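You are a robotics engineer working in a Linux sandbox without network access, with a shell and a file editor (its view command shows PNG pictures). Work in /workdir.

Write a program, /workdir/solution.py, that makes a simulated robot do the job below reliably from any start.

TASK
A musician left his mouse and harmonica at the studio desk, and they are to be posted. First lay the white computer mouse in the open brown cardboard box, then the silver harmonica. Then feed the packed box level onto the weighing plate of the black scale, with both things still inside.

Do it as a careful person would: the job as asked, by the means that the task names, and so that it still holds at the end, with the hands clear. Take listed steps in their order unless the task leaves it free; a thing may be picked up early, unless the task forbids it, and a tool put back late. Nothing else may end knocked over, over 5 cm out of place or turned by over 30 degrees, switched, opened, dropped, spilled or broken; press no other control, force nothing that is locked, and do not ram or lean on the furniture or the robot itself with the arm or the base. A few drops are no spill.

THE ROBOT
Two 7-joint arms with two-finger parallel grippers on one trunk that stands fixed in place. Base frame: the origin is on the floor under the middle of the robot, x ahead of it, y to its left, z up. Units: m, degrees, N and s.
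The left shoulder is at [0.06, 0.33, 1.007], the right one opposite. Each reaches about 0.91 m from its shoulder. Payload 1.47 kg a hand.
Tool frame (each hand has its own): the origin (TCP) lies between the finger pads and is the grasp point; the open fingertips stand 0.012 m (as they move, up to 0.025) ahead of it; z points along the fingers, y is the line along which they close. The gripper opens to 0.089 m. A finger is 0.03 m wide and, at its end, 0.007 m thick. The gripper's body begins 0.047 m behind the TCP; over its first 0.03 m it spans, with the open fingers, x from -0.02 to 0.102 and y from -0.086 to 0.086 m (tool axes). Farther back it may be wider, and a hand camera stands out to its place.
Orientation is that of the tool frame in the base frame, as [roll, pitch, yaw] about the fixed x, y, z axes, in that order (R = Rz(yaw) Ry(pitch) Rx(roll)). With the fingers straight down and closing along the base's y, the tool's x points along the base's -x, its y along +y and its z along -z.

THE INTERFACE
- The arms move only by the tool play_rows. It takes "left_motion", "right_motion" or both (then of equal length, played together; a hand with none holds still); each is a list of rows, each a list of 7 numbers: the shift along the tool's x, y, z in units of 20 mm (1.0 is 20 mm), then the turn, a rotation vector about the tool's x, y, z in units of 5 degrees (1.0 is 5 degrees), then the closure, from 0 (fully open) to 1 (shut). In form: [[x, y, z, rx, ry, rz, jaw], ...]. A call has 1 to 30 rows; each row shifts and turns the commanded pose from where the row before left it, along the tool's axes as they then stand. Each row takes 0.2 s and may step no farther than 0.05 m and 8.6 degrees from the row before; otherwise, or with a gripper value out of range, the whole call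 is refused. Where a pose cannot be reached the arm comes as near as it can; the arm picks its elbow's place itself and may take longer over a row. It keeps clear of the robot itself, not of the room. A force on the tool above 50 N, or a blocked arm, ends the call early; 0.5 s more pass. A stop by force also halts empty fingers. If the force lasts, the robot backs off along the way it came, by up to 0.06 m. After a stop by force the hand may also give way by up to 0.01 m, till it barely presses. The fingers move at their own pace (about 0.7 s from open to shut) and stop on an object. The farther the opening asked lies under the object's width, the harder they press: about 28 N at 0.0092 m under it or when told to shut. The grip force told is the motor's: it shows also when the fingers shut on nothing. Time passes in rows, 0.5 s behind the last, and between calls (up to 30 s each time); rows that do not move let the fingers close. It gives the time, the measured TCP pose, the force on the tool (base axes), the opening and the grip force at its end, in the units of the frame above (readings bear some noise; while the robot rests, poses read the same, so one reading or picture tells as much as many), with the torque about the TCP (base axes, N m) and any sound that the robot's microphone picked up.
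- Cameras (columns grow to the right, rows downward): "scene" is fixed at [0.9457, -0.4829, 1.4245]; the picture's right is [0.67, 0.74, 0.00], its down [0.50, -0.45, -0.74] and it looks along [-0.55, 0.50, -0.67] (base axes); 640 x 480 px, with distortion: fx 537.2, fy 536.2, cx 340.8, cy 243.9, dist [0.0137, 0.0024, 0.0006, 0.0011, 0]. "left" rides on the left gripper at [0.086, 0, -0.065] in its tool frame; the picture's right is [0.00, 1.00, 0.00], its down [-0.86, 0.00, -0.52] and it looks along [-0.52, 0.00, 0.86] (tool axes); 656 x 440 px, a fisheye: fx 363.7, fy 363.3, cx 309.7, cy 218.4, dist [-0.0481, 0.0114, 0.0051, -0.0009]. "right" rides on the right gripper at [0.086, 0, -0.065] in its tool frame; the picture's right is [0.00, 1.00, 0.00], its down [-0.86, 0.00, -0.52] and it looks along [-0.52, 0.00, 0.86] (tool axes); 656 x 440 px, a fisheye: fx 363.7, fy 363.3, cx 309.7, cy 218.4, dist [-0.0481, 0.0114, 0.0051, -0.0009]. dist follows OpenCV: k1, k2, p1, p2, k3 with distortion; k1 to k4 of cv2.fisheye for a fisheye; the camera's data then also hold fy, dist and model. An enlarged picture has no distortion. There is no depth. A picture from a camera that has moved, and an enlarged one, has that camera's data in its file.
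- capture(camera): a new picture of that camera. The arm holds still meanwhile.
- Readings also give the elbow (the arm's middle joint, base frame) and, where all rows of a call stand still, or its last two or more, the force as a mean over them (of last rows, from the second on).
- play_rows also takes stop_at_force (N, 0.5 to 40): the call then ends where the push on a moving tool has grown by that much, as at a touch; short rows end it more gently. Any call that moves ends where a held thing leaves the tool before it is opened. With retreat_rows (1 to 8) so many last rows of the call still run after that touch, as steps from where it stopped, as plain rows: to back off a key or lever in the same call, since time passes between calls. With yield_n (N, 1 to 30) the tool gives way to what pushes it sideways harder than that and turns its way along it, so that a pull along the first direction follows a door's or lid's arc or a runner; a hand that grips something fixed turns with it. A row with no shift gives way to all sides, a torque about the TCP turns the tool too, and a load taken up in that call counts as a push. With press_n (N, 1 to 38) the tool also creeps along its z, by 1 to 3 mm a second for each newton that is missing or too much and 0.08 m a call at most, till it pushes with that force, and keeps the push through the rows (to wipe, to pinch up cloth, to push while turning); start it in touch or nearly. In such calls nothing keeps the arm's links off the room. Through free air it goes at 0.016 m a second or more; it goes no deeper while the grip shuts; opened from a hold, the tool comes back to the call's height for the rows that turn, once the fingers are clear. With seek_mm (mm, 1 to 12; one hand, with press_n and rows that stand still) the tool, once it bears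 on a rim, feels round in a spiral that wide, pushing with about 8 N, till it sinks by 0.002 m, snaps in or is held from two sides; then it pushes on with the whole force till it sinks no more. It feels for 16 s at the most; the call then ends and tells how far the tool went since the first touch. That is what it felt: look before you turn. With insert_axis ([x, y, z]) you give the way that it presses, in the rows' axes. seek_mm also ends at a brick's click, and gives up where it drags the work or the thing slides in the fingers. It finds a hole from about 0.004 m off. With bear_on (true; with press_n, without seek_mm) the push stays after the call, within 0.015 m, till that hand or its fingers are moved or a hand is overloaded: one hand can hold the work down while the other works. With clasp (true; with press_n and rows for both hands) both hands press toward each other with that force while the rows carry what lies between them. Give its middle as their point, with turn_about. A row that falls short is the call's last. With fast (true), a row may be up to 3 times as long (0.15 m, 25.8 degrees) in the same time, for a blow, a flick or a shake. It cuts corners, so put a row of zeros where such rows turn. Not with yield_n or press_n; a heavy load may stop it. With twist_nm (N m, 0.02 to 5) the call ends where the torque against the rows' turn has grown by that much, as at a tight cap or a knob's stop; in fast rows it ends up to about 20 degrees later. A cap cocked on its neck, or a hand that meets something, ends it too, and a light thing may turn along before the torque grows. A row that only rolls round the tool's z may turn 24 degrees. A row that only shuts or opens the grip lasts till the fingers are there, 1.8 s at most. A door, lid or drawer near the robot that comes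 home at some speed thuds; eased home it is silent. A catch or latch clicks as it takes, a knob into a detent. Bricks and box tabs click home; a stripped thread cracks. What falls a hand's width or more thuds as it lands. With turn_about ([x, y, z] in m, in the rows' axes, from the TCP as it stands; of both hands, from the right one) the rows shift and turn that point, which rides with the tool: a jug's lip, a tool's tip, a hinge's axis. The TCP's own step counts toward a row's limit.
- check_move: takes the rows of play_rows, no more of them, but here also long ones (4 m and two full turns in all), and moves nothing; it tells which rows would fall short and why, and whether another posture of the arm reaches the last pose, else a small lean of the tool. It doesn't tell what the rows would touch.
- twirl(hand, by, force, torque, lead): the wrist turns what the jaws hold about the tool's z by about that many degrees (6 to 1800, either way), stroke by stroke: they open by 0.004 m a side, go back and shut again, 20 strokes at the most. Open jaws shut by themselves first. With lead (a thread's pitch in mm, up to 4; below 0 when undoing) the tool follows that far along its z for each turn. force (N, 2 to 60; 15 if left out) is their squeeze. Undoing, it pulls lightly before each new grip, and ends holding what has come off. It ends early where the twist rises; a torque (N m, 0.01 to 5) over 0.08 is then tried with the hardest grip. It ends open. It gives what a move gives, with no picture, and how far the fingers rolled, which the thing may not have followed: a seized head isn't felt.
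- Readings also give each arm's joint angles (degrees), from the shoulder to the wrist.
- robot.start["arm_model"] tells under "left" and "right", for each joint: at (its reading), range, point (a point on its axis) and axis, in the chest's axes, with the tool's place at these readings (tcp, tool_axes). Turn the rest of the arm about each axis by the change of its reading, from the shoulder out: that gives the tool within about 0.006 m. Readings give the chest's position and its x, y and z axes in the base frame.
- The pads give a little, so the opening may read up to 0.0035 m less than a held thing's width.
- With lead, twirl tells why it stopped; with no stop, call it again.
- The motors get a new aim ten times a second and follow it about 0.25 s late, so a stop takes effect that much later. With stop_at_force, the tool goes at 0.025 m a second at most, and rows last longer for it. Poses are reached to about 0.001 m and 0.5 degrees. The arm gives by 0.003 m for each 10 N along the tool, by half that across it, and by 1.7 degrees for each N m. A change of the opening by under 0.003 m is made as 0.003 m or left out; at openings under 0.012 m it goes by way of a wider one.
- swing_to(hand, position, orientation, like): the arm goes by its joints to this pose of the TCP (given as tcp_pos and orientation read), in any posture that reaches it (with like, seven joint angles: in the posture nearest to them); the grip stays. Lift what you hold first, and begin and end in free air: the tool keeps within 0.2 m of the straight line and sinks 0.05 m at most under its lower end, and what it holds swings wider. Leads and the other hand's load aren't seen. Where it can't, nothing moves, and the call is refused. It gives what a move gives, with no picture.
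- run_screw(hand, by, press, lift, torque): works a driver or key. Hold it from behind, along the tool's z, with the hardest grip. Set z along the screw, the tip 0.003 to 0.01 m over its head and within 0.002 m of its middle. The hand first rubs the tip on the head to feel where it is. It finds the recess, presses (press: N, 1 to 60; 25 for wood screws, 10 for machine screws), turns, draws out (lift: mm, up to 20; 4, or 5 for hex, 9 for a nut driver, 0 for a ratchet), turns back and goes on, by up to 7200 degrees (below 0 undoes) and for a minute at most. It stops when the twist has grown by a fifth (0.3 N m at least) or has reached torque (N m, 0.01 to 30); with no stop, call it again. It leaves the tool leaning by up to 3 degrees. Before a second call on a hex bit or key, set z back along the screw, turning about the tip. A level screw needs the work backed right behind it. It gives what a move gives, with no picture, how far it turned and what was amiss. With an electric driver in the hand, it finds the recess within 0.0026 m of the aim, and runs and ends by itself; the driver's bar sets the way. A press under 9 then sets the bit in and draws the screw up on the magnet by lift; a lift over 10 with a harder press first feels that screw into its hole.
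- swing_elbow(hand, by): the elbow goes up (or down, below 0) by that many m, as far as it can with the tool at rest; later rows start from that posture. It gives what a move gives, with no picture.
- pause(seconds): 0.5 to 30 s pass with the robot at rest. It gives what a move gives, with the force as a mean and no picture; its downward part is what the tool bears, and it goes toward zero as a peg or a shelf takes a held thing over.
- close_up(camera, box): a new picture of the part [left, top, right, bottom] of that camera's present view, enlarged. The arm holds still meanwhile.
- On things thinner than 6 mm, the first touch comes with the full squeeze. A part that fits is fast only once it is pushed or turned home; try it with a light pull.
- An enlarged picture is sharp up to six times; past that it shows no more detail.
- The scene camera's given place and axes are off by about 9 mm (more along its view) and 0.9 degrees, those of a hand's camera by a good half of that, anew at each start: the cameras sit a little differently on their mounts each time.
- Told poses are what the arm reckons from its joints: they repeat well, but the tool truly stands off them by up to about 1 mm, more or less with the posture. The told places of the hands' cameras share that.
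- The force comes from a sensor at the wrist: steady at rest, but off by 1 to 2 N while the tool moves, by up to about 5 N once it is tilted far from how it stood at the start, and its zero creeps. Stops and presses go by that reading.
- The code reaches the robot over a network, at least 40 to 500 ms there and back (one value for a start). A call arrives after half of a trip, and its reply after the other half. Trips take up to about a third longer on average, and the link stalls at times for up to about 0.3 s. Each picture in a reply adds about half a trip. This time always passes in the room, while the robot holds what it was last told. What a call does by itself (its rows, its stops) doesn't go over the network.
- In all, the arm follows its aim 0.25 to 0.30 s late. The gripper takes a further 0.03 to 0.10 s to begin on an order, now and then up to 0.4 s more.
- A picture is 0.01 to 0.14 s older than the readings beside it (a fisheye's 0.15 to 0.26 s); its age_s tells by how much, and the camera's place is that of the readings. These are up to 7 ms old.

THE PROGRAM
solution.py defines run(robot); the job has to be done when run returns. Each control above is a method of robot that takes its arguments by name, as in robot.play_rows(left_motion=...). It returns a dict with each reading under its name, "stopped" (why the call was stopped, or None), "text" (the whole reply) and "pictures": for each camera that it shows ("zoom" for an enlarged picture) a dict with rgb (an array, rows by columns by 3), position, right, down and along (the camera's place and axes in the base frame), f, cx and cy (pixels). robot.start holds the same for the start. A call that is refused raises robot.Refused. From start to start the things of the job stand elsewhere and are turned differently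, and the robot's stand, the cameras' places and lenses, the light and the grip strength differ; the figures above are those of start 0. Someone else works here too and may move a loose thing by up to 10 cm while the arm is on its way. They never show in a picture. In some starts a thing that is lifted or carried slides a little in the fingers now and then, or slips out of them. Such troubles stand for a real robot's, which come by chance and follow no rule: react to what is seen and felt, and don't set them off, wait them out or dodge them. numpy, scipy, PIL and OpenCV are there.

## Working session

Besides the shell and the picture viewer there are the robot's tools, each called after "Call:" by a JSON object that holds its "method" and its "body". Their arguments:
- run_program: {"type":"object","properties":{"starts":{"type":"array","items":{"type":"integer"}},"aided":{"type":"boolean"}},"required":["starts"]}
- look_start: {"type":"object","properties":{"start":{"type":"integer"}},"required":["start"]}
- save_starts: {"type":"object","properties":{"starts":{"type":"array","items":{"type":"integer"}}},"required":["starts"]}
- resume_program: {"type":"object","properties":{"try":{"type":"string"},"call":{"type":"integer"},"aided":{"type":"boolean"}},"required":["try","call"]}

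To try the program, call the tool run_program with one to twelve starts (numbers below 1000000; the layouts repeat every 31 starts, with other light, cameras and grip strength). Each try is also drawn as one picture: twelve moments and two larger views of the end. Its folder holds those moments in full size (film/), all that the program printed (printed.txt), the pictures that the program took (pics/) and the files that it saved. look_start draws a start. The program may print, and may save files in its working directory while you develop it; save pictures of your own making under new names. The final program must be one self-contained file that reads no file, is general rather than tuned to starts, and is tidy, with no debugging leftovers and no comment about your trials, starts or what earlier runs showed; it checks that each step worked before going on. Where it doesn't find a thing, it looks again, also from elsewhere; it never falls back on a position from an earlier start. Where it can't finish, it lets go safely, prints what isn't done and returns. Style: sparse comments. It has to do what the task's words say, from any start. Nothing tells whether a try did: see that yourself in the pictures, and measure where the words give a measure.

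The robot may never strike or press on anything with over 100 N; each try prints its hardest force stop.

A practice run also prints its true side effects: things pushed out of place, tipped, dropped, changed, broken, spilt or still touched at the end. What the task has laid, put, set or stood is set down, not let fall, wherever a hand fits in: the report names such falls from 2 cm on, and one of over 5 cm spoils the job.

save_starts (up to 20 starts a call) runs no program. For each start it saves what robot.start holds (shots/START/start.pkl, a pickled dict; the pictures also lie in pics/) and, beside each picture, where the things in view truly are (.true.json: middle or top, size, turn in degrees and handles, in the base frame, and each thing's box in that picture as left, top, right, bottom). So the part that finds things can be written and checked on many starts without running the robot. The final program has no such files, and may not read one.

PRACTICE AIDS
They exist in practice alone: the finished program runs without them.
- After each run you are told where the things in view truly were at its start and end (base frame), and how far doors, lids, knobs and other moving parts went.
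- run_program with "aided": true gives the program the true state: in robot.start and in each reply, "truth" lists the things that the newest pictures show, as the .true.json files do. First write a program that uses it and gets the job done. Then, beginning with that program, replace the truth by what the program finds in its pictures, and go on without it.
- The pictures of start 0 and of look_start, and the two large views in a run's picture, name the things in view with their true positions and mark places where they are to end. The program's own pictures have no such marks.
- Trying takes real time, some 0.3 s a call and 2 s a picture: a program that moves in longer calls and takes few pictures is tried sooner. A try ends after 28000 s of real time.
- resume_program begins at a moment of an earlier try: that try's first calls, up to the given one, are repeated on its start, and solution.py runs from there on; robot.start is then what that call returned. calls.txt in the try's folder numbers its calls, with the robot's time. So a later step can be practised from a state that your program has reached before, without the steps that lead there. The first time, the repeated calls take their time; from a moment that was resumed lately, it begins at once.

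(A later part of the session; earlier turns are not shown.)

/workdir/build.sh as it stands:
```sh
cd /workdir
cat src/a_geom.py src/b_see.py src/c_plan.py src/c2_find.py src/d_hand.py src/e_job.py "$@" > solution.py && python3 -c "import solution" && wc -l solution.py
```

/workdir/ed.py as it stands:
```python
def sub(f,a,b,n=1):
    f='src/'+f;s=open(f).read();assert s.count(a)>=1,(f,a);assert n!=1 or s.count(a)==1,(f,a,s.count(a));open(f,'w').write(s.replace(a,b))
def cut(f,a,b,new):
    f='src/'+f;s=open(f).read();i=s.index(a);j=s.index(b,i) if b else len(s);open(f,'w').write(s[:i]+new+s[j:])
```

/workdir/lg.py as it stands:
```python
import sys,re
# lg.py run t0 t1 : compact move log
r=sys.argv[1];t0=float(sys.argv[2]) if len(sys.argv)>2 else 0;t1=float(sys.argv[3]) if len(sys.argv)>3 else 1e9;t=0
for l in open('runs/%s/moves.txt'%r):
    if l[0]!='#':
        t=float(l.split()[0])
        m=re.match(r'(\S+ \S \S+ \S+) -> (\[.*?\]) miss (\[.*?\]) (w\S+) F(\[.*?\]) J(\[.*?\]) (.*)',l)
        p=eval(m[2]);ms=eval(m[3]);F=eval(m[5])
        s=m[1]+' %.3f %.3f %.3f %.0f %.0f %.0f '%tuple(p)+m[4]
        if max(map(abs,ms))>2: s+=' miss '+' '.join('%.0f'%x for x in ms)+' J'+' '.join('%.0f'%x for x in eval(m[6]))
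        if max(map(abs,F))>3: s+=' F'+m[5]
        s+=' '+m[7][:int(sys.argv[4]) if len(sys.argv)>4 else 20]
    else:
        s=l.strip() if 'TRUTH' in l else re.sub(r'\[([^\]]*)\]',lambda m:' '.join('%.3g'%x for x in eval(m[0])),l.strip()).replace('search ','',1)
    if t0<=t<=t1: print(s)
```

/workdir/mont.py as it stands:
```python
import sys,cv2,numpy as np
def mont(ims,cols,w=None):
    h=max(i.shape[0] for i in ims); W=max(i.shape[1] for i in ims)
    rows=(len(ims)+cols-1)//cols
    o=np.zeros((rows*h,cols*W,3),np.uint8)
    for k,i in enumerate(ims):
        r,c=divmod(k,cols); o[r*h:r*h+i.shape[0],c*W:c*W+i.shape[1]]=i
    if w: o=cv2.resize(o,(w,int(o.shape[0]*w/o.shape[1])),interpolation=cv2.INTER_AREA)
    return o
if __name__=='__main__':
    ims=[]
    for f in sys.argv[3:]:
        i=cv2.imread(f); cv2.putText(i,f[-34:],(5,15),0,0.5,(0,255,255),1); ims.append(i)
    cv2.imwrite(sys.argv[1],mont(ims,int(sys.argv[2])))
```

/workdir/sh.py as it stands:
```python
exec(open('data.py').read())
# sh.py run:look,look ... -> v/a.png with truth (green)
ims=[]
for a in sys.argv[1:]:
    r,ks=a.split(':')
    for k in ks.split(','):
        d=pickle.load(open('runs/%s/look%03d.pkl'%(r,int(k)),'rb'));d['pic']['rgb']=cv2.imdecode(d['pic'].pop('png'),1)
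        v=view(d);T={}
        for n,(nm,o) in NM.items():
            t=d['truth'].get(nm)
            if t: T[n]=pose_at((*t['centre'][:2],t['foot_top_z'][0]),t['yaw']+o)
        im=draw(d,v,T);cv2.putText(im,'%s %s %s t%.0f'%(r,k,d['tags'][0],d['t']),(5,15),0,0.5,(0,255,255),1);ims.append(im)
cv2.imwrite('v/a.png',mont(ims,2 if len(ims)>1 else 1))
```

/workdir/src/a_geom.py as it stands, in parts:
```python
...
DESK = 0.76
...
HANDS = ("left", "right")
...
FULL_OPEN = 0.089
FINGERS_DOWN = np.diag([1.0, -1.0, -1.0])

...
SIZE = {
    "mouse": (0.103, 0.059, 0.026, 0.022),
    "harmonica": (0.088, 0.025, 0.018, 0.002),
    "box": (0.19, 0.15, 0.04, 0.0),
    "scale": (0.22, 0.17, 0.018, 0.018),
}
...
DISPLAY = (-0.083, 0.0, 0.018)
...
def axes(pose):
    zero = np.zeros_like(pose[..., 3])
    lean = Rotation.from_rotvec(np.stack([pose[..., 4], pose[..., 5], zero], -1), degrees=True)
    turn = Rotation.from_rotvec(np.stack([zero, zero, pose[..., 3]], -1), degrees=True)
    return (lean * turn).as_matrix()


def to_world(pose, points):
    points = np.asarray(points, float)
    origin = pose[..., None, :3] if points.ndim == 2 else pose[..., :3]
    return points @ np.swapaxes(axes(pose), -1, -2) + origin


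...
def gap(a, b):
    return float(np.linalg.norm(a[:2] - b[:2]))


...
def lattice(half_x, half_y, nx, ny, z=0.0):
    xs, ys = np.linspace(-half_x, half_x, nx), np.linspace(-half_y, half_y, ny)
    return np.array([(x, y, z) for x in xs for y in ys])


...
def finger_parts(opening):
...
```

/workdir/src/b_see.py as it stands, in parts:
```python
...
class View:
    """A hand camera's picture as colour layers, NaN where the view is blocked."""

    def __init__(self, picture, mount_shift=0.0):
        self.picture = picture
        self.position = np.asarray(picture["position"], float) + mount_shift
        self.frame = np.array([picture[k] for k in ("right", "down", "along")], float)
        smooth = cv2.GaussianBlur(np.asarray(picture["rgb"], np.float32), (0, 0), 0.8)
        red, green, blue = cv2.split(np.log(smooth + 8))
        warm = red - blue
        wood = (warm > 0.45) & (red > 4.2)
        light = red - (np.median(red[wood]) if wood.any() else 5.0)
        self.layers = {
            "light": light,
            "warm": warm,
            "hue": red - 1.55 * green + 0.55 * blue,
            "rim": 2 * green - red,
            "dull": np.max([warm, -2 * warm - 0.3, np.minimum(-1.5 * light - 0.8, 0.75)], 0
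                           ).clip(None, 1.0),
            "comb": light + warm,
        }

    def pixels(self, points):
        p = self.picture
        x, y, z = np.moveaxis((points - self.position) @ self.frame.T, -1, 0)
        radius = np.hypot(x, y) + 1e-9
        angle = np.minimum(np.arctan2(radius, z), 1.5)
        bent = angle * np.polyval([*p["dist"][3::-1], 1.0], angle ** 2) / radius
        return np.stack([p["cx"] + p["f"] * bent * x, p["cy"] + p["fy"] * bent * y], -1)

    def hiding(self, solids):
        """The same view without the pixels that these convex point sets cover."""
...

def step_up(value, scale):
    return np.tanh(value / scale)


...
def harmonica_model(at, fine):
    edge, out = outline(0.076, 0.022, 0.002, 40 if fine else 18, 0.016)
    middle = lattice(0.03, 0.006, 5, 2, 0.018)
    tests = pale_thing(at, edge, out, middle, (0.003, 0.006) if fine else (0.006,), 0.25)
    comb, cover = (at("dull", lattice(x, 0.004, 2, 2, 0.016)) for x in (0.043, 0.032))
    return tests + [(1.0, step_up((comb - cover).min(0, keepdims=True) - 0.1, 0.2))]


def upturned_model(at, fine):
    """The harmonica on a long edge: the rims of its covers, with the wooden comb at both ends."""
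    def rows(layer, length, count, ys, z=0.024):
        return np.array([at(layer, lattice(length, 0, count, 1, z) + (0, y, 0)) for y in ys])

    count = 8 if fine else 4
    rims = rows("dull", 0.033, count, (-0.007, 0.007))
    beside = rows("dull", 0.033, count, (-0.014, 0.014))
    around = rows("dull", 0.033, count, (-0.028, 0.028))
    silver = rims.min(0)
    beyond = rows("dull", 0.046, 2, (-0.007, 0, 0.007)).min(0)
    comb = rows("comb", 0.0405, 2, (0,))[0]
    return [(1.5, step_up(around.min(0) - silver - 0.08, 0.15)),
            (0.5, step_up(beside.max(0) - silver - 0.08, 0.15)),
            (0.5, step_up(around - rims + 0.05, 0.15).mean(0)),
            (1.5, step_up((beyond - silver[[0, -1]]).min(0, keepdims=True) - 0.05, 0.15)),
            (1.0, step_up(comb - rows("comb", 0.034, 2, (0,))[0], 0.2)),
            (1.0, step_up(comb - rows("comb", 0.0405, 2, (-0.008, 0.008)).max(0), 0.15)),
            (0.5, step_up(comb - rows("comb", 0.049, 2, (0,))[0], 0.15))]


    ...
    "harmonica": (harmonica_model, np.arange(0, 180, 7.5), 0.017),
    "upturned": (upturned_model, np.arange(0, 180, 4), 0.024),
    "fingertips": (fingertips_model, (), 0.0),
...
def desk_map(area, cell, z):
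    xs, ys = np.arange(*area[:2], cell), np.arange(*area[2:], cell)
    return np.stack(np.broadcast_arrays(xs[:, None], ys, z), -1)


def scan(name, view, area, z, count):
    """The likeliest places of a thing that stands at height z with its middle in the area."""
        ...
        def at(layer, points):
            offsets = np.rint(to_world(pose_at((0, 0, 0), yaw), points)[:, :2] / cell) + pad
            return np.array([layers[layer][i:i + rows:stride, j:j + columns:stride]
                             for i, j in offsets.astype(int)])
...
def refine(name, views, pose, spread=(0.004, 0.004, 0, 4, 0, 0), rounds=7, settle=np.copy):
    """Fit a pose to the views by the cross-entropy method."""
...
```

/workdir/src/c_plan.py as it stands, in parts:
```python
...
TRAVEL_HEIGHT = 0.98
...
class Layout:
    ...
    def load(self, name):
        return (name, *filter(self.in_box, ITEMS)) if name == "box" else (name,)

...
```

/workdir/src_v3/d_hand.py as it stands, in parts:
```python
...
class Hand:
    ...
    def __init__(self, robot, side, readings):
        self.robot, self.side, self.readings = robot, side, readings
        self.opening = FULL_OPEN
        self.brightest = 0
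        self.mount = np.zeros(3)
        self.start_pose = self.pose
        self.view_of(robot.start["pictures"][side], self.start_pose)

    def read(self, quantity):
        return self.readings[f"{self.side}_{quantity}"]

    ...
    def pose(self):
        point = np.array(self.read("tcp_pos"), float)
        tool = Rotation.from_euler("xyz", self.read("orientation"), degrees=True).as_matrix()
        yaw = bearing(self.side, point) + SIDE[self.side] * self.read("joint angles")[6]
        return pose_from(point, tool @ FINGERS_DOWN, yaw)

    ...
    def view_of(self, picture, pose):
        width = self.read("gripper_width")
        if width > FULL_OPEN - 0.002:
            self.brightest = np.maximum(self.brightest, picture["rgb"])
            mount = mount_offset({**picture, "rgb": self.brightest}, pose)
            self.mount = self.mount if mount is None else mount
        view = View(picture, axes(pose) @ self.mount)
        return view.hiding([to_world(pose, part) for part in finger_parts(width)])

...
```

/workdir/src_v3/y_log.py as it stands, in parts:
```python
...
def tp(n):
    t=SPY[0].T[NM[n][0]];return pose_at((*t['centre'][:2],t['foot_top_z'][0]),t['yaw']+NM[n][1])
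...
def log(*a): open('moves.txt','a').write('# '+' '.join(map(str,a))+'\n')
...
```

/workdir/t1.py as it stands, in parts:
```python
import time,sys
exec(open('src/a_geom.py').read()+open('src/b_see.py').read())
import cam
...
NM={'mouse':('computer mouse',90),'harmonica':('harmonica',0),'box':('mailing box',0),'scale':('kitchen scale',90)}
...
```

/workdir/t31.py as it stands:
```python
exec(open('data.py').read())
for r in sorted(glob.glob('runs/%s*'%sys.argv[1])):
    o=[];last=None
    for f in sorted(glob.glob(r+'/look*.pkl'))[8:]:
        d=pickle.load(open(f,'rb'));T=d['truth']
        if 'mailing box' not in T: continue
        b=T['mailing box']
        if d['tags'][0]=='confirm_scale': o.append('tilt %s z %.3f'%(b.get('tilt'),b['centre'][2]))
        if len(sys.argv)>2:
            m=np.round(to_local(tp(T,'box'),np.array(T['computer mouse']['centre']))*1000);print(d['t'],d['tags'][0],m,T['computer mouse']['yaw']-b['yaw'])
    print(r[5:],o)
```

```bash
cd /workdir && python3 t31.py 017; python3 t31.py 017_start74 v | tail -7;  python3 lg.py 017_start74 150 200 | grep -v '#' | cut -c1-120; echo; python3 lg.py 017_start78 55 130 40| grep -v -e travel -e '# scale' -e look_from -e ' rise ' | cut -c1-150
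```

```text
017_start73 ['tilt 0 z 0.820']
017_start74 ['tilt 1 z 0.820']
017_start75 ['tilt 1 z 0.817']
017_start76 ['tilt 0 z 0.819']
017_start77 ['tilt 1 z 0.820']
017_start78 ['tilt 0 z 0.819']
017_start79 ['tilt 1 z 0.820']
017_start80 ['tilt 0 z 0.817']
017_start81 ['tilt 1 z 0.819']
017_start82 ['tilt 6 z 0.814']
017_start83 ['tilt 1 z 0.818']
017_start84 ['tilt 1 z 0.820']
149.8 look_from [28. -3. 16.] -180.0
164.5 confirm [28. -3. 16.] -180.0
170.2 take [28. -3. 16.] -180.0
184.4 confirm_scale [28. -3. 17.] -180.0
202.2 look_from [ 28. -21.  16.] -172.0
209.8 look_from [ 28. -21.  16.] -172.0
017_start74 ['tilt 1 z 0.820']
155.6 l travel n8 0.320 0.321 1.100 -152 0 -0 w0.0887 
161.4 r travel n25 0.559 -0.178 0.981 -4 -0 0 w0.0884 
163.1 r close_in n1 0.559 -0.178 0.981 -4 -0 -0 w0.0245 
164.5 r close_in n3 0.558 -0.178 0.884 -4 -0 0 w0.0245 
166.6 r take n2 0.557 -0.177 0.844 -4 0 -0 w0.0245 
170.2 r take n14 0.555 -0.177 0.792 -4 0 0 w0.0245 
171.9 r take n1 0.555 -0.177 0.793 -4 0 0 w0.0029 
175.7 r carry n15 0.570 -0.394 0.835 0 -0 -0 w0.0029 
184.4 l travel n35 0.321 0.320 1.100 110 -24 -9 w0.0887 
186.0 r carry n1 0.568 -0.396 0.834 -0 0 0 w0.0029 
189.5 r lower n17 0.569 -0.394 0.811 0 0 0 w0.0029 miss 1 0 8 0 0 0 J1 21 -9 118 5 42 -11 stopped in row 14 (r
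190.7 r release n1 0.570 -0.394 0.811 0 -0 -0 w0.0239 
192.8 r rise n6 0.569 -0.394 0.979 0 -0 0 w0.0239 

# box search_desk look 14 0.527 0.05 0.76 159 0 0 q0.88 seen1.00 ERR 0 0 0 -1
# mouse search_desk look 14 0.504 0.061 0.763 69.9 0 0 q0.99 seen1.00 ERR 1 0 0 -0
# harmonica search_desk look 14 0.752 -0.14 0.76 44.7 0 0 q0.96 seen1.00 ERR -10 -4 0 -1
85.5 r close_in n1 0.733 -0.160 0.980 -135 8 -9 w0.0423 
86.7 r close_in n3 0.733 -0.158 0.883 -135 8 -9 w0.0423 
# harmonica confirm look 15 0.764 -0.136 0.76 45.3 0 0 q0.82 seen1.00 ERR 2 0 0 -1
88.1 r take n2 0.746 -0.156 0.840 -135 9 -9 w0.0423 
91.6 r take n14 0.745 -0.156 0.791 -135 9 -9 w0.0423 
93.0 r take n1 0.745 -0.156 0.792 -134 9 -9 w0.0248 
95.2 r lower n7 0.745 -0.156 0.792 -134 9 -9 w0.0248 miss 0 0 8 0 0 0 J22 52 -14 72 24 48 134 stopped in row 4 (right hand): the force
96.2 r release n1 0.745 -0.156 0.792 -134 8 -8 w0.0421 
# box search_desk look 18 0.528 0.05 0.76 159 0 0 q0.86 seen1.00 ERR 1 0 0 -1
# mouse search_desk look 18 0.504 0.061 0.763 70.4 0 0 q0.99 seen1.00 ERR 1 0 0 0
# harmonica search_desk look 18 0.756 -0.141 0.76 45.2 0 0 q0.95 seen1.00 ERR -8 -4 0 -1
```

```bash
cd /workdir && python3 lg.py 017_start82 165 200 | grep -v '#' | cut -c1-120; echo; python3 lg.py 017_start75 0 400 40| grep -v -e travel -e '# scale' -e '# box' -e look_from -e ' rise ' -e close_in -e size_up | cut -c1-120 | head -40
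```

```text
166.0 r take n2 0.475 -0.061 0.843 36 -0 0 w0.0236 
169.7 r take n14 0.476 -0.059 0.794 35 0 -0 w0.0236 
171.9 r take n1 0.476 -0.059 0.794 35 0 -0 w0.0028 
176.3 r carry n17 0.591 -0.270 0.834 90 -0 0 w0.0028 
185.2 l travel n35 0.320 0.320 1.100 108 -23 -7 w0.0888 
187.3 r carry n1 0.589 -0.271 0.833 90 -0 -0 w0.0028 
189.5 r lower n16 0.591 -0.271 0.821 90 0 0 w0.0028 miss 1 0 18 0 0 0 J14 23 -9 112 5 45 -88 stopped in row 6 (ri
190.9 r release n1 0.591 -0.271 0.821 90 -0 -0 w0.0240 
192.8 r rise n5 0.591 -0.272 0.980 90 -0 -0 w0.0240 
196.6 r travel n14 0.440 -0.170 1.121 180 -0 0 w0.0240 
198.3 r look_from n1 0.440 -0.170 1.120 180 -0 0 w0.0888 

# mouse look_for look 9 0.569 0.227 0.76 10.7 0 0 q0.89 seen1.00 ERR 4 2 -3 -1
# harmonica look_for look 9 0.736 -0.157 0.76 77 0 0 q0.89 seen1.00 ERR 1 -3 0 -0
# mouse confirm look 10 0.564 0.222 0.76 13.7 0 0 q0.91 seen1.00 ERR -1 -3 -3 2
36.7 l take n2 0.563 0.223 0.837 14 -0 -0 w0.0780 
40.2 l take n14 0.564 0.222 0.788 14 0 0 w0.0780 
41.7 l take n1 0.564 0.222 0.788 14 0 0 w0.0580 
46.0 l carry n18 0.508 0.020 0.842 -17 -0 -0 w0.0580 
47.5 l carry n1 0.507 0.023 0.841 -16 -0 0 w0.0580 
52.6 l lower n23 0.507 0.023 0.788 -16 -0 -0 w0.0580 miss 0 -0 5 -0 -0 -0 J35 28 -1 111 0 41 18 stopped in row 22 (left 
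53.7 l release n1 0.507 0.023 0.788 -16 -0 -0 w0.0780 
# mouse search_desk look 14 0.513 0.025 0.763 -17.5 0 0 q0.99 seen1.00 ERR 4 2 0 1
# harmonica search_desk look 14 0.735 -0.158 0.76 77 0 0 q0.93 seen1.00 ERR 0 -4 0 -0
# harmonica confirm look 15 0.738 -0.153 0.76 75.8 0 0 q0.86 seen1.00 ERR 3 1 0 -1
84.9 r take n2 0.737 -0.156 0.843 -104 12 -3 w0.0424 
88.4 r take n14 0.737 -0.156 0.790 -104 12 -3 w0.0424 
89.7 r take n1 0.736 -0.156 0.791 -104 12 -3 w0.0248 
92.1 r carry n21 0.668 -0.126 0.845 -80 9 1 w0.0084 miss 179 -76 0 -63 6 -10 J30 41 -20 82 26 60 82 stopped in row 9 (ri
93.3 r release n1 0.668 -0.127 0.845 -80 9 1 w0.0415 
# mouse search_desk look 18 0.513 0.024 0.763 -16.7 0 0 q0.99 seen1.00 ERR 4 1 0 1
# harmonica search_desk look 18 0.704 -0.132 0.76 100 0 0 q0.93 seen1.00 ERR 4 5 0 1
# harmonica confirm look 23 0.702 -0.127 0.76 99.2 0 0 q0.56 seen1.00 ERR 2 10 0 0
256.9 r take n1 0.702 -0.128 0.838 -81 -0 -0 w0.0655 
260.4 r take n14 0.702 -0.128 0.790 -81 0 0 w0.0655 
261.9 r take n1 0.702 -0.128 0.790 -81 0 0 w0.0248 
266.1 r carry n17 0.484 -0.047 0.842 -17 -0 -0 w0.0248 
267.4 r carry n1 0.486 -0.041 0.842 -16 -0 0 w0.0248 
272.0 r lower n23 0.486 -0.041 0.794 -16 0 -0 w0.0248 miss 0 0 10 0 0 -0 J11 25 24 118 -15 40 61 stopped in row 20 (righ
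273.1 r release n1 0.486 -0.041 0.793 -16 0 -0 w0.0420 
# mouse search_desk look 27 0.512 0.025 0.763 -17.4 0 0 q0.99 seen1.00 ERR 3 2 0 1
# harmonica search_desk look 27 0.499 -0.041 0.763 165 0 0 q0.91 seen1.00 ERR 3 3 0 1
309.4 r take n2 0.418 -0.000 0.843 74 0 -0 w0.0240 
312.9 r take n14 0.418 -0.000 0.794 73 0 -0 w0.0240 
314.4 r take n1 0.418 -0.000 0.794 73 -0 -0 w0.0029 
319.3 r carry n21 0.493 -0.330 0.832 89 0 -0 w0.0029 
328.8 r carry n1 0.495 -0.328 0.833 89 0 -0 w0.0029 
332.0 r lower n16 0.495 -0.328 0.812 90 -0 -0 w0.0029 miss 0 -0 8 0 -0 -0 J-4 8 4 136 -1 36 -89 stopped in row 13 (right
333.1 r release n1 0.496 -0.328 0.812 90 -0 -0 w0.0240 
# mouse search_desk look 33 0.575 -0.286 0.781 -2.69 0 0 q0.98 seen1.00 ERR 2 -5 0 -1
# harmonica search_desk look 33 0.578 -0.354 0.781 -0.063 0 0 q0.78 seen1.00 ERR -1 -5 0 -0
# harmonica look_for look 33 0.578 -0.352 0.781 180 0 0 q0.76 seen1.00 ERR -1 -3 0 -0
```

```bash
cd /workdir && for s in 75 80 83; do echo == $s; python3 lg.py 017_start$s 0 400 40| grep '^#' | awk '{q=0; for(i=1;i<=NF;i++) if($i ~ /^q/) q=substr($i,2); if (q+0<0.79) print}' | cut -c1-110 | head -14; done
```

```text
== 75
# box look_for look 9 0.499 -0.007 0.76 72.9 0 0 q0.64 seen1.00 ERR 1 -5 0 -1
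# box confirm look 12 0.499 -0.004 0.76 74.2 0 0 q0.42 seen0.58 ERR 1 -2 0 0
# box search_desk look 14 0.499 -0.007 0.76 73.1 0 0 q0.65 seen1.00 ERR 1 -5 0 -1
# box search_desk look 18 0.498 -0.006 0.76 72.9 0 0 q0.47 seen1.00 ERR 0 -4 0 -1
# box look_for look 18 0.499 -0.006 0.76 73 0 0 q0.47 seen1.00 ERR 1 -4 0 -1
# box search_desk look 19 0.497 -0.004 0.76 73.2 0 0 q0.54 seen0.54 ERR -1 -2 0 -1
# box look_for look 19 0.497 -0.004 0.76 73.2 0 0 q0.54 seen0.54 ERR -1 -2 0 -1
# box search_desk look 20 0.497 -0.004 0.76 73.2 0 0 q0.54 seen0.54 ERR -1 -2 0 -1
# box look_for look 20 0.497 -0.004 0.76 73.2 0 0 q0.54 seen0.54 ERR -1 -2 0 -1
# box search_desk look 21 0.497 -0.004 0.76 73.2 0 0 q0.54 seen0.54 ERR -1 -2 0 -1
# box look_for look 21 0.497 -0.004 0.76 73.2 0 0 q0.54 seen0.54 ERR -1 -2 0 -1
# box search_desk look 22 0.497 -0.004 0.76 73.2 0 0 q0.54 seen0.54 ERR -1 -2 0 -1
# box look_for look 22 0.497 -0.004 0.76 73.2 0 0 q0.54 seen0.54 ERR -1 -2 0 -1
# harmonica confirm look 23 0.702 -0.127 0.76 99.2 0 0 q0.56 seen1.00 ERR 2 10 0 0
== 80
# box look_for look 9 0.509 -0.085 0.76 168 0 0 q0.75 seen1.00 ERR 0 1 0 -0
# harmonica look_for look 9 0.541 0.382 0.76 89.1 0 0 q0.68 seen1.00 ERR -212 543 0 77
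# harmonica search_desk look 10 0.541 0.382 0.76 89.1 0 0 q0.68 seen1.00 ERR -212 543 0 77
# harmonica look_for look 10 0.541 0.382 0.76 89.1 0 0 q0.68 seen1.00 ERR -212 543 0 77
# harmonica search_desk look 11 0.541 0.382 0.76 89.1 0 0 q0.68 seen1.00 ERR -212 543 0 77
# box search_desk look 16 0.509 -0.085 0.76 167 0 0 q0.76 seen0.99 ERR 0 1 0 -1
# harmonica search_desk look 16 0.753 -0.161 0.76 11.2 0 0 q0.67 seen1.00 ERR 0 0 0 -1
# harmonica look_for look 16 0.753 -0.161 0.76 11.1 0 0 q0.67 seen1.00 ERR 0 0 0 -1
# harmonica search_desk look 17 0.753 -0.161 0.76 11.1 0 0 q0.67 seen1.00 ERR 0 0 0 -1
# harmonica look_for look 17 0.753 -0.161 0.76 11.1 0 0 q0.67 seen1.00 ERR 0 0 0 -1
# harmonica confirm look 19 0.752 -0.16 0.76 12.2 0 0 q0.71 seen1.00 ERR -1 1 0 0
# box search_desk look 22 0.509 -0.085 0.76 167 0 0 q0.74 seen0.99 ERR 0 1 0 -1
# harmonica search_desk look 22 0.719 -0.141 0.76 34.2 0 0 q0.69 seen1.00 ERR 0 0 0 0
# harmonica look_for look 22 0.541 0.383 0.76 90.2 0 0 q0.70 seen1.00 ERR -178 524 0 56
== 83
# box confirm look 12 0.543 -0.003 0.76 56.3 0 0 q0.72 seen0.58 ERR -2 1 0 -1
# box confirm look 17 0.544 -0.004 0.76 58.2 0 0 q0.61 seen0.55 ERR -1 0 0 1
# box confirm look 20 0.543 -0.004 0.76 57.9 0 0 q0.64 seen0.73 ERR -2 0 0 1
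# harmonica search_desk look 24 0.579 -0.352 0.781 0.714 0 0 q0.71 seen1.00 ERR 5 -4 0 -0
# harmonica look_for look 24 0.579 -0.352 0.781 0.756 0 0 q0.71 seen1.00 ERR 5 -4 0 -0
```

```bash
cd /workdir && python3 sh.py 017_start75:17,18,12,23 017_start80:9,19
```

```text
(no output)
```

View /workdir/v/a.png

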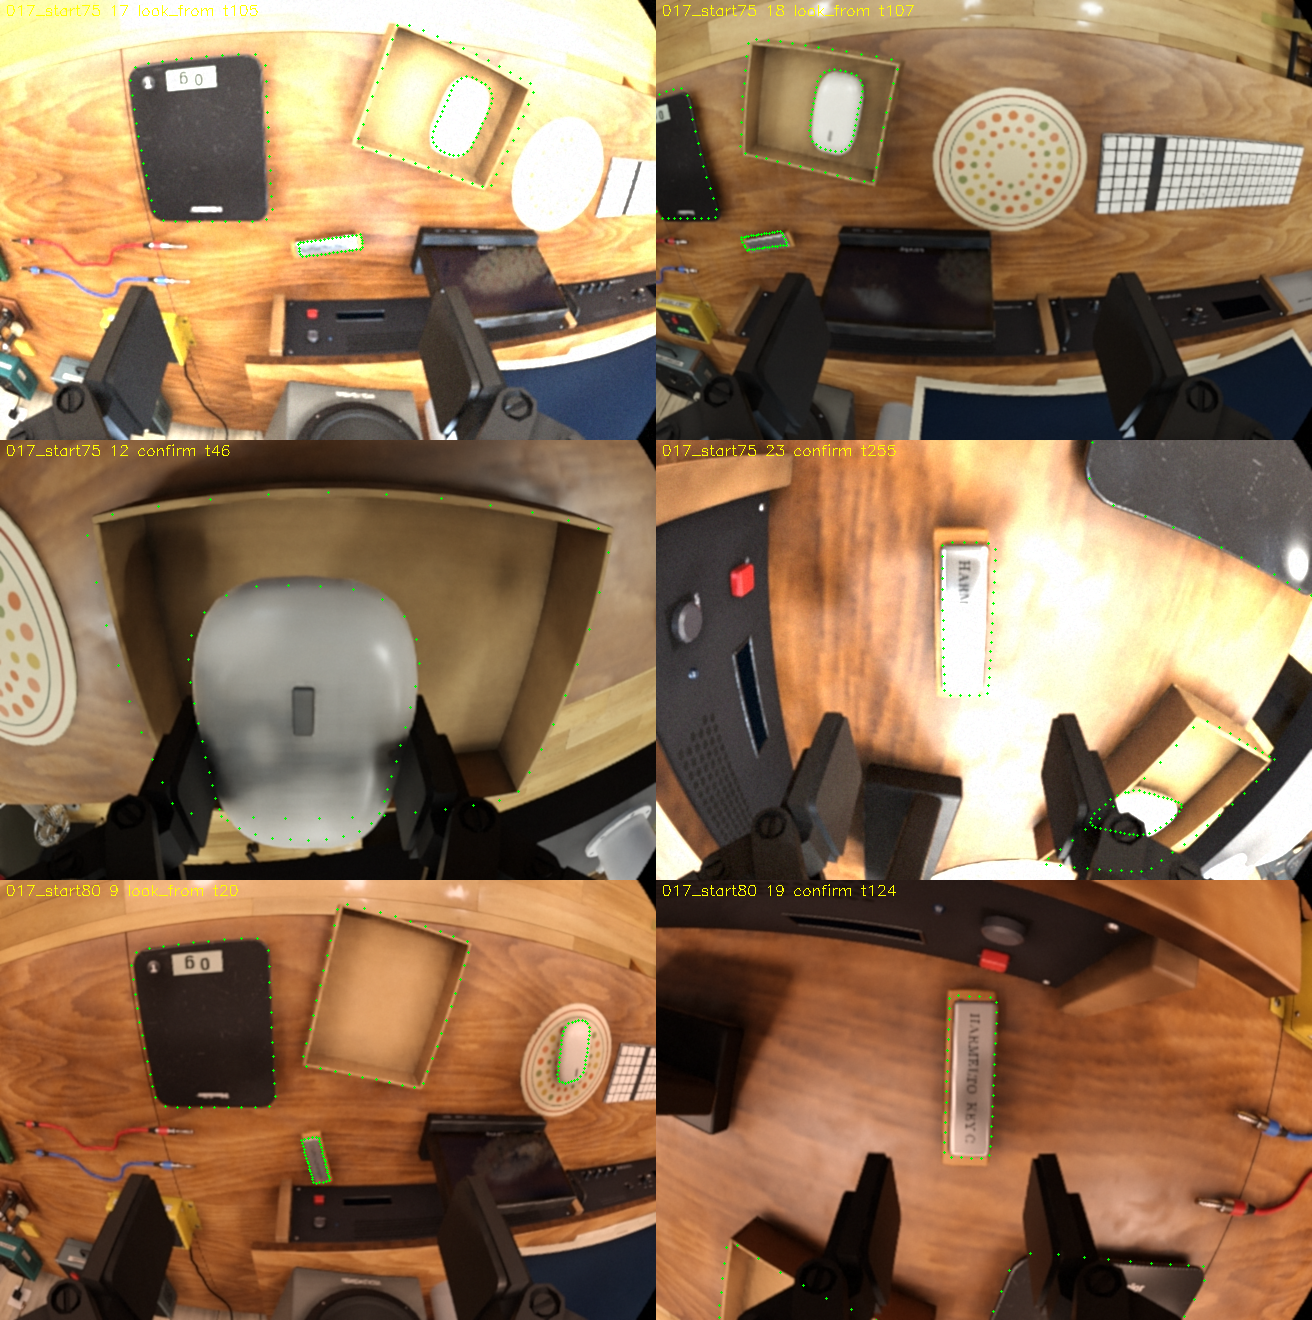

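```bash
cd /workdir && cat > t32.py <<'E'
exec(open('data.py').read())
seen=set();R=[]
for r in sorted(glob.glob('runs/0[01]*_start*'),reverse=True):
    s=int(r.split('start')[1])
    if s in seen: continue
    ds=[]
    for f in sorted(glob.glob(r+'/look*.pkl'))[:12]:
        d=pickle.load(open(f,'rb'))
        if d['tags'][0]=='look_from': d['pic']['rgb']=cv2.imdecode(d['pic'].pop('png'),1);ds.append(d)
        if len(ds)==2: break
    if len(ds)<2: continue
    seen.add(s)
    for d in ds:
        T=d['truth'];v=View(d['pic']);rgb=d['pic']['rgb'].astype(float)
        def col(P):
            q=np.int32(v.pixels(P));ok=(q[:,0]>=0)&(q[:,0]<656)&(q[:,1]>=0)&(q[:,1]<440);q=q[ok]
            return np.median(rgb[q[:,1],q[:,0]],0) if len(q) else np.full(3,np.nan)
        m=col(to_world(tp(T,'mouse'),lattice(.025,.01,5,3,.024)));sc=col(to_world(tp(T,'scale'),lattice(.05,.06,9,9,.018)))
        fm=~np.isfinite(v.hiding([to_world(d['pose'],p) for p in finger_parts(d['width'])]).layers['light']);fm=cv2.erode(np.uint8(fm),np.ones((25,25)))>0
        fi=rgb[fm].mean(0);back=T['kitchen scale']['centre'][0]+.268
        w=col(desk_map((back-.35,back-.02,-.3,.3),.01,DESK).reshape(-1,3))
        R.append((s,d['side'],m,sc,fi,w,(rgb.max(2)>=253).mean(),d['f'] if 'f' in d else r))
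pickle.dump(R,open('o0.pkl','wb'))
lg=lambda c:np.log(c+8)
wm=lambda c:lg(c)[0]-lg(c)[2]
hu=lambda c:lg(c)@[1,-1.55,.55]
A=np.array([[wm(x[2]),wm(x[3]),wm(x[4]),wm(x[5]),hu(x[2]),hu(x[5]),x[5][0],x[6]] for x in R])
print(len(A),'cols: warm mouse,scale,finger,wood; hue mouse,wood; wood R; sat')
print(np.nanpercentile(A,[0,3,25,50,75,97,100],axis=0).round(2))
ok=np.isfinite(A).all(1)&(A[:,7]<.05);print(np.corrcoef(A[ok].T)[[0,4]].round(2))
for i in list(np.argsort(-A[:,7])[:5])+list(np.argsort(-A[:,0])[:4])+list(np.argsort(A[:,0])[:3])+list(np.argsort(A[:,6])[:3]): print(R[i][0],R[i][1],A[i].round(2))
E
python3 t32.py
```

```text
134 cols: warm mouse,scale,finger,wood; hue mouse,wood; wood R; sat
[[-8.0000e-02 -2.0000e-02 -1.0000e-02  6.9000e-01 -9.0000e-02 -2.0000e-02
   1.0000e+02  0.0000e+00]
 [-1.0000e-02  4.0000e-02  7.0000e-02  7.4000e-01 -5.0000e-02  2.0000e-02
   1.0499e+02  0.0000e+00]
 [ 6.0000e-02  1.4000e-01  1.5000e-01  8.4000e-01 -2.0000e-02  7.0000e-02
   1.2525e+02  0.0000e+00]
 [ 9.0000e-02  1.9000e-01  2.2000e-01  9.3000e-01 -1.0000e-02  9.0000e-02
   1.3600e+02  0.0000e+00]
 [ 1.2000e-01  2.5000e-01  2.6000e-01  9.8000e-01  1.0000e-02  1.1000e-01
   1.4800e+02  0.0000e+00]
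 [ 1.8000e-01  3.4000e-01  3.8000e-01  1.0700e+00  3.0000e-02  1.4000e-01
   1.7201e+02  3.0000e-02]
 [ 3.2000e-01  4.3000e-01  4.7000e-01  1.1600e+00  1.1000e-01  1.9000e-01
   2.4550e+02  3.6000e-01]]
[[ 1.    0.84  0.68  0.74  0.51  0.5  -0.04 -0.1 ]
 [ 0.51  0.36  0.3   0.27  1.    0.71  0.23  0.08]]
75 right [0.000e+00 1.000e-01 8.000e-02 7.400e-01 0.000e+00 1.200e-01 2.455e+02
 3.600e-01]
34 left [ 1.5e-01  2.7e-01  2.4e-01  9.7e-01 -0.0e+00  5.0e-02  2.0e+02  1.5e-01]
31 left [ 1.00e-01  1.80e-01  2.20e-01  9.10e-01 -0.00e+00  5.00e-02  1.73e+02
  9.00e-02]
64 left [9.00e-02 1.20e-01 2.10e-01 8.70e-01 2.00e-02 6.00e-02 1.62e+02 4.00e-02]
1 left [ 1.50e-01  2.90e-01  2.80e-01  1.08e+00 -3.00e-02  8.00e-02  1.51e+02
  3.00e-02]
80 right [3.20e-01 4.30e-01 4.70e-01 1.16e+00 1.10e-01 1.90e-01 1.61e+02 0.00e+00]
38 right [2.80e-01 4.10e-01 4.00e-01 1.07e+00 4.00e-02 1.50e-01 1.35e+02 0.00e+00]
67 left [ 2.00e-01  3.30e-01  3.30e-01  1.11e+00 -1.00e-02  8.00e-02  1.37e+02
  0.00e+00]
70 right [ 1.90e-01  3.20e-01  3.40e-01  9.50e-01 -9.00e-02  2.00e-02  1.47e+02
  0.00e+00]
23 left [-8.0e-02  3.0e-02  3.0e-02  8.1e-01 -8.0e-02 -0.0e+00  1.0e+02  0.0e+00]
2 left [-4.00e-02 -2.00e-02  1.00e-01  8.20e-01 -4.00e-02  5.00e-02  1.31e+02
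  2.00e-02]
12 left [-2.00e-02 -2.00e-02 -1.00e-02  7.40e-01 -4.00e-02  3.00e-02  1.48e+02
  0.00e+00]
57 right [ 1.2e-01  2.5e-01  2.6e-01  9.7e-01 -1.0e-02  7.0e-02  1.0e+02  0.0e+00]
23 left [-8.0e-02  3.0e-02  3.0e-02  8.1e-01 -8.0e-02 -0.0e+00  1.0e+02  0.0e+00]
44 left [ 1.10e-01  1.70e-01  1.50e-01  1.02e+00 -4.00e-02  7.00e-02  1.03e+02
  0.00e+00]
```

```bash
cd /workdir && cat > t33.py <<'E'
exec(open('data.py').read())
np.set_printoptions(suppress=True,precision=3,linewidth=150)
R=pickle.load(open('o0.pkl','rb'));X=[];Y=[]
lg=lambda c:np.log(c+8)
for s,side,m,sc,fi,w,sat,r in R:
    if sat>.05 or not np.isfinite(m).all(): continue
    ds=[pickle.load(open(f,'rb')) for f in sorted(glob.glob(r+'/look*.pkl'))[:8]]
    ds=[d for d in ds if d['side']==side and d['tags'][0]=='size_up_room']
    if len(ds)<2: continue
    d=ds[1];rgb=cv2.imdecode(d['pic']['png'],1);L=lg(cv2.GaussianBlur(np.float32(rgb),(0,0),.8)).reshape(-1,3)
    c=L[:,[0,2]]-L[:,[1]];warm=L[:,0]-L[:,2];wood=(warm>.45)&(L[:,0]>4.2);ref=np.median(L[wood,0]);light=L[:,0]-ref
    dark=(light<-.7)&(light>-1.6)&(warm<.6)&(warm>-.3)
    X.append([*np.median(c[wood],0),*np.median(c[dark],0),1]);Y.append(lg(m)[[0,2]]-lg(m)[1])
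X=np.array(X);Y=np.array(Y);print(len(X),X.mean(0),Y.mean(0),'sd',Y.std(0))
for cols in ([0,1,4],[2,3,4],[0,1,2,3,4]):
    b=np.linalg.lstsq(X[:,cols],Y,rcond=None)[0];e=Y-X[:,cols]@b;print(cols,b.T.ravel(),e.std(0),np.abs(e).max(0))
for a,b in ((1,0),(0,1),(.5,.5)):
    P=a*X[:,:2]+b*X[:,2:4];e=Y-P;print(a,b,P.mean(0),e.std(0),np.abs(e-e.mean(0)).max(0))
E
python3 t33.py
```

```text
121 [ 0.31  -0.513  0.117 -0.095  1.   ] [ 0.028 -0.066] sd [0.029 0.03 ]
[0, 1, 4] [ 0.697  0.097 -0.138 -0.032  0.664  0.284] [0.019 0.016] [0.059 0.043]
[2, 3, 4] [ 0.715  0.113 -0.044 -0.037  0.605 -0.004] [0.016 0.016] [0.046 0.042]
[0, 1, 2, 3, 4] [ 0.416  0.188  0.425 -0.044 -0.058 -0.046  0.342 -0.043  0.309  0.158] [0.014 0.015] [0.039 0.042]
1 0 [ 0.31  -0.513] [0.023 0.02 ] [0.061 0.059]
0 1 [ 0.117 -0.095] [0.022 0.022] [0.052 0.07 ]
0.5 0.5 [ 0.213 -0.304] [0.017 0.019] [0.045 0.053]
```

```bash
cd /workdir && python3 - <<'E'
exec(open('ed.py').read())
sub('b_see.py','def __init__(self, picture, mount_shift=0.0):','def __init__(self, picture, mount_shift=0.0, cast=0.0):')
sub('b_see.py','cv2.split(np.log(smooth + 8))','cv2.split(np.log(smooth + 8) - np.float32(cast))')
sub('b_see.py','''def step_up(value''','''def colour_cast(picture):
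    """How a wide view is tinted, as a log gain per colour, judged by the black things in it."""
    layers = View(picture).layers
    black = (np.abs(layers["light"] + 1.15) < 0.45) & (np.abs(layers["warm"] - 0.15) < 0.45)
    if black.mean() < 0.03:
        return np.zeros(3)
    logs = np.log(np.asarray(picture["rgb"])[black] + 8.0)
    return 0.7 * (np.median(logs - logs[:, 1:2], 0) - LAMP_TINT)


def step_up(value''')
sub('a_geom.py','FINGERS_DOWN =','LAMP_TINT = (0.115, 0.0, -0.095)\nFINGERS_DOWN =')
E
cat t1.py | head -20
cat > t34.py <<'E'
exec(open('data.py').read())
np.set_printoptions(suppress=True,precision=2,linewidth=150)
par=int(sys.argv[1]);seen=set();out=[]
for r in sorted(glob.glob('runs/01[0-7]*_start*'),reverse=True):
    s=int(r.split('start')[1])
    if s in seen or s%2!=par: continue
    seen.add(s);C={h:[] for h in HANDS};n=0
    for f in sorted(glob.glob(r+'/look*.pkl'))[:24]:
        d=pickle.load(open(f,'rb'));tag=d['tags'][0]
        if tag not in('size_up_room','look_from','confirm'): continue
        d['pic']['rgb']=cv2.imdecode(d['pic'].pop('png'),1)
        if d['pose'][2]>1.05: C[d['side']].append(colour_cast(d['pic']))
        if tag=='size_up_room': continue
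        if tag=='look_from':
            n+=1
            if n>2: continue
        cast=np.median(C[d['side']],0);F=[to_world(d['pose'],p) for p in finger_parts(d['width'])]
        vs=[View(d['pic'],axes(d['pose'])@d['mount'],c).hiding(F) for c in (0.,cast)]
        for nm in SIZE:
            t=d['truth'].get(NM[nm][0])
            if not t or t.get('tilt',0)>5: continue
            p=tp(d['truth'],nm)
            if tag=='confirm' and (gap(p,d['pose'])>.04 or d['pose'][2]<.87): continue
            if tag=='look_from' and gap(p,d['pose'])>.33: continue
            q=[refine(nm,[v],p) for v in vs]
            if q[0].seen>.9: out.append((s,d['side'],tag,nm,q[0].quality,q[1].quality))
pickle.dump(out,open('o%d_wb.pkl'%par,'wb'))
E
(OMP_NUM_THREADS=1 python3 t34.py 0 & OMP_NUM_THREADS=1 python3 t34.py 1; wait); cat > t35.py <<'E'
import pickle,numpy as np
np.set_printoptions(suppress=True,precision=2,linewidth=150)
O=sum([pickle.load(open('o%d_wb.pkl'%p,'rb')) for p in (0,1)],[])
for tag in ('look_from','confirm'):
    for nm in ('box','scale','mouse','harmonica'):
        o=[x for x in O if x[2]==tag and x[3]==nm]
        if not o: continue
        A=np.array([x[4:] for x in o]);print(tag,nm,len(o),*np.percentile(A,[0,5,25,50],axis=0).T,[(o[i][0],o[i][1][0]) for i in np.argsort(A[:,1])[:3]])
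E
python3 t35.py
```

```text
import time,sys
exec(open('src/a_geom.py').read()+open('src/b_see.py').read())
import cam
def hp(st,h):
    R=Rotation.from_euler('xyz',st[h+'_orientation'],degrees=True).as_matrix()
    return pose_from(st[h+'_tcp_pos'],R@FINGERS_DOWN,180)
NM={'mouse':('computer mouse',90),'harmonica':('harmonica',0),'box':('mailing box',0),'scale':('kitchen scale',90)}
def tp(T,n):
    t=T[NM[n][0]];return pose_at((*t['centre'][:2],t['foot_top_z'][0]),t['yaw']+NM[n][1])
if __name__=='__main__':
  E={}
  for s in range(31):
    st=cam.load(s);T=cam.truth(s)
    for h in HANDS:
        p=st['pictures'][h];H=hp(st,h)
        m=mount_offset(np.float32(p['rgb'][...,0]),p,H)
        if m is None: print(s,h,'nocal');continue
        E.setdefault('m',[]).append(m)
        for tag,mm in (('raw',0*m),('cal',m)):
            v=View(p,axes(H)@mm).hiding([to_world(H,f) for f in finger_parts(.089)])
look_from box 122 [0.55 0.67 0.78 0.83] [0.55 0.68 0.78 0.83] [(18, 'l'), (74, 'l'), (76, 'l')]
look_from scale 62 [0.8  0.85 0.9  0.91] [0.82 0.89 0.9  0.91] [(60, 'r'), (29, 'r'), (80, 'r')]
look_from mouse 62 [0.86 0.89 0.91 0.92] [0.86 0.89 0.91 0.92] [(2, 'l'), (64, 'l'), (76, 'l')]
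look_from harmonica 70 [0.69 0.81 0.88 0.91] [0.71 0.84 0.89 0.93] [(14, 'r'), (41, 'r'), (39, 'r')]
confirm mouse 74 [0.88 0.91 0.93 0.95] [0.87 0.91 0.93 0.95] [(40, 'l'), (71, 'l'), (59, 'l')]
confirm harmonica 83 [0.51 0.76 0.87 0.91] [0.51 0.78 0.88 0.91] [(75, 'r'), (70, 'r'), (53, 'r')]
```

```bash
cd /workdir && python3 - <<'E'
exec(open('ed.py').read())
sub('d_hand.py','''        self.mount = np.zeros(3)
''','''        self.mount = np.zeros(3)
        self.casts = []
''')
sub('d_hand.py','''        view = View(picture, axes(pose) @ self.mount)
''','''        if pose[2] > TRAVEL_HEIGHT + 0.1:
            self.casts.append(colour_cast(picture))
        view = View(picture, axes(pose) @ self.mount, np.median(self.casts or [0.0], 0))
''')
sub('b_see.py','''def upturned_model''','''def lone_model(at, fine):
    """The harmonica with nothing pale beside it, which tells it from a row of keys."""
    silver, *sides = (at("dull", lattice(0.03, 0, 6, 1, z) + (0, y, 0)).mean(0, keepdims=True)
                      for y, z in ((0, 0.018), (0.028, 0.005), (-0.028, 0.005)))
    return harmonica_model(at, fine) + [(1.0, step_up(np.minimum(*sides) - silver - 0.15, 0.15))]


def upturned_model''')
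sub('b_see.py','''    "upturned": (''','''    "lone": (lone_model, np.arange(0, 180, 7.5), 0.017),
    "upturned": (''')
E
cat > t36.py <<'E'
exec(open('data.py').read())
par=int(sys.argv[1]);seen=set();out=[]
for r in sorted(glob.glob('runs/01[0-7]*_start*'),reverse=True):
    s=int(r.split('start')[1])
    if s in seen or s%2!=par: continue
    seen.add(s);C={h:[] for h in HANDS};n=0
    for f in sorted(glob.glob(r+'/look*.pkl'))[:14]:
        d=pickle.load(open(f,'rb'));tag=d['tags'][0]
        if tag=='confirm': break
        if tag not in('size_up_room','look_from'): continue
        d['pic']['rgb']=cv2.imdecode(d['pic'].pop('png'),1)
        if d['pose'][2]>1.08: C[d['side']].append(colour_cast(d['pic']))
        if tag=='size_up_room': continue
        v=View(d['pic'],axes(d['pose'])@d['mount'],np.median(C[d['side']],0)).hiding([to_world(d['pose'],p) for p in finger_parts(d['width'])])
        p=tp(d['truth'],'harmonica');sc=tp(d['truth'],'scale');back=sc[0]+.268;row=[s,d['side']]
        for m in ('harmonica','lone'):
            t=refine(m,[v],p);fs=[refine(m,[v],x) for x in scan(m,v,(back-.45,back,-.6,.6),DESK,4) if gap(x,p)>.04 and np.linalg.norm(x[:2]-to_world(sc,DISPLAY)[:2])>.02]
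            b=max(fs,key=lambda x:x.quality);row+=[t.quality if t.seen>.9 else np.nan,b.quality,(b.pose[:2]-sc[:2]).round(2)]
        out.append(row)
pickle.dump(out,open('o%d_wb.pkl'%par,'wb'))
E
(OMP_NUM_THREADS=1 python3 t36.py 0 & OMP_NUM_THREADS=1 python3 t36.py 1; wait); cat > t37.py <<'E'
import pickle,numpy as np
np.set_printoptions(suppress=True,precision=2,linewidth=150)
O=sum([pickle.load(open('o%d_wb.pkl'%p,'rb')) for p in (0,1)],[])
for k,m in ((2,'plain'),(5,'lone')):
    for h in ('left','right'):
        o=[x for x in O if x[1]==h];A=np.array([x[k:k+2] for x in o])
        print(m,h,len(o),'true',np.nanpercentile(A[:,0],[0,5,25,50]),'false',np.percentile(A[:,1],[50,75,95,100]),[(o[i][0],round(A[i,1],2),o[i][k+2].tolist()) for i in np.argsort(-A[:,1])[:4]],[o[i][0] for i in np.argsort(A[:,0])[:3]])
E
python3 t37.py
```

```text
plain left 63 true [0.69 0.75 0.84 0.88] false [0.7  0.72 0.74 0.75] [(78, np.float64(0.75), [-0.0, 0.68]), (44, np.float64(0.74), [-0.01, 0.68]), (46, np.float64(0.74), [-0.01, 0.68]), (37, np.float64(0.74), [-0.01, 0.68])] [77, 39, 57]
plain right 63 true [0.71 0.82 0.88 0.93] false [0.58 0.61 0.65 0.7 ] [(33, np.float64(0.7), [0.01, 0.71]), (79, np.float64(0.67), [0.07, 0.77]), (78, np.float64(0.66), [-0.01, 0.66]), (46, np.float64(0.65), [-0.01, 0.67])] [14, 41, 80]
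lone left 63 true [0.71 0.76 0.87 0.9 ] false [0.52 0.54 0.59 0.62] [(76, np.float64(0.62), [0.22, -0.15]), (68, np.float64(0.62), [0.22, -0.11]), (54, np.float64(0.61), [0.25, -0.29]), (62, np.float64(0.59), [0.23, -0.14])] [57, 77, 39]
lone right 63 true [0.72 0.85 0.9  0.94] false [0.61 0.64 0.67 0.68] [(39, np.float64(0.68), [0.25, -0.28]), (2, np.float64(0.68), [0.24, 0.48]), (73, np.float64(0.68), [0.25, -0.28]), (75, np.float64(0.67), [0.25, -0.29])] [14, 41, 80]
```

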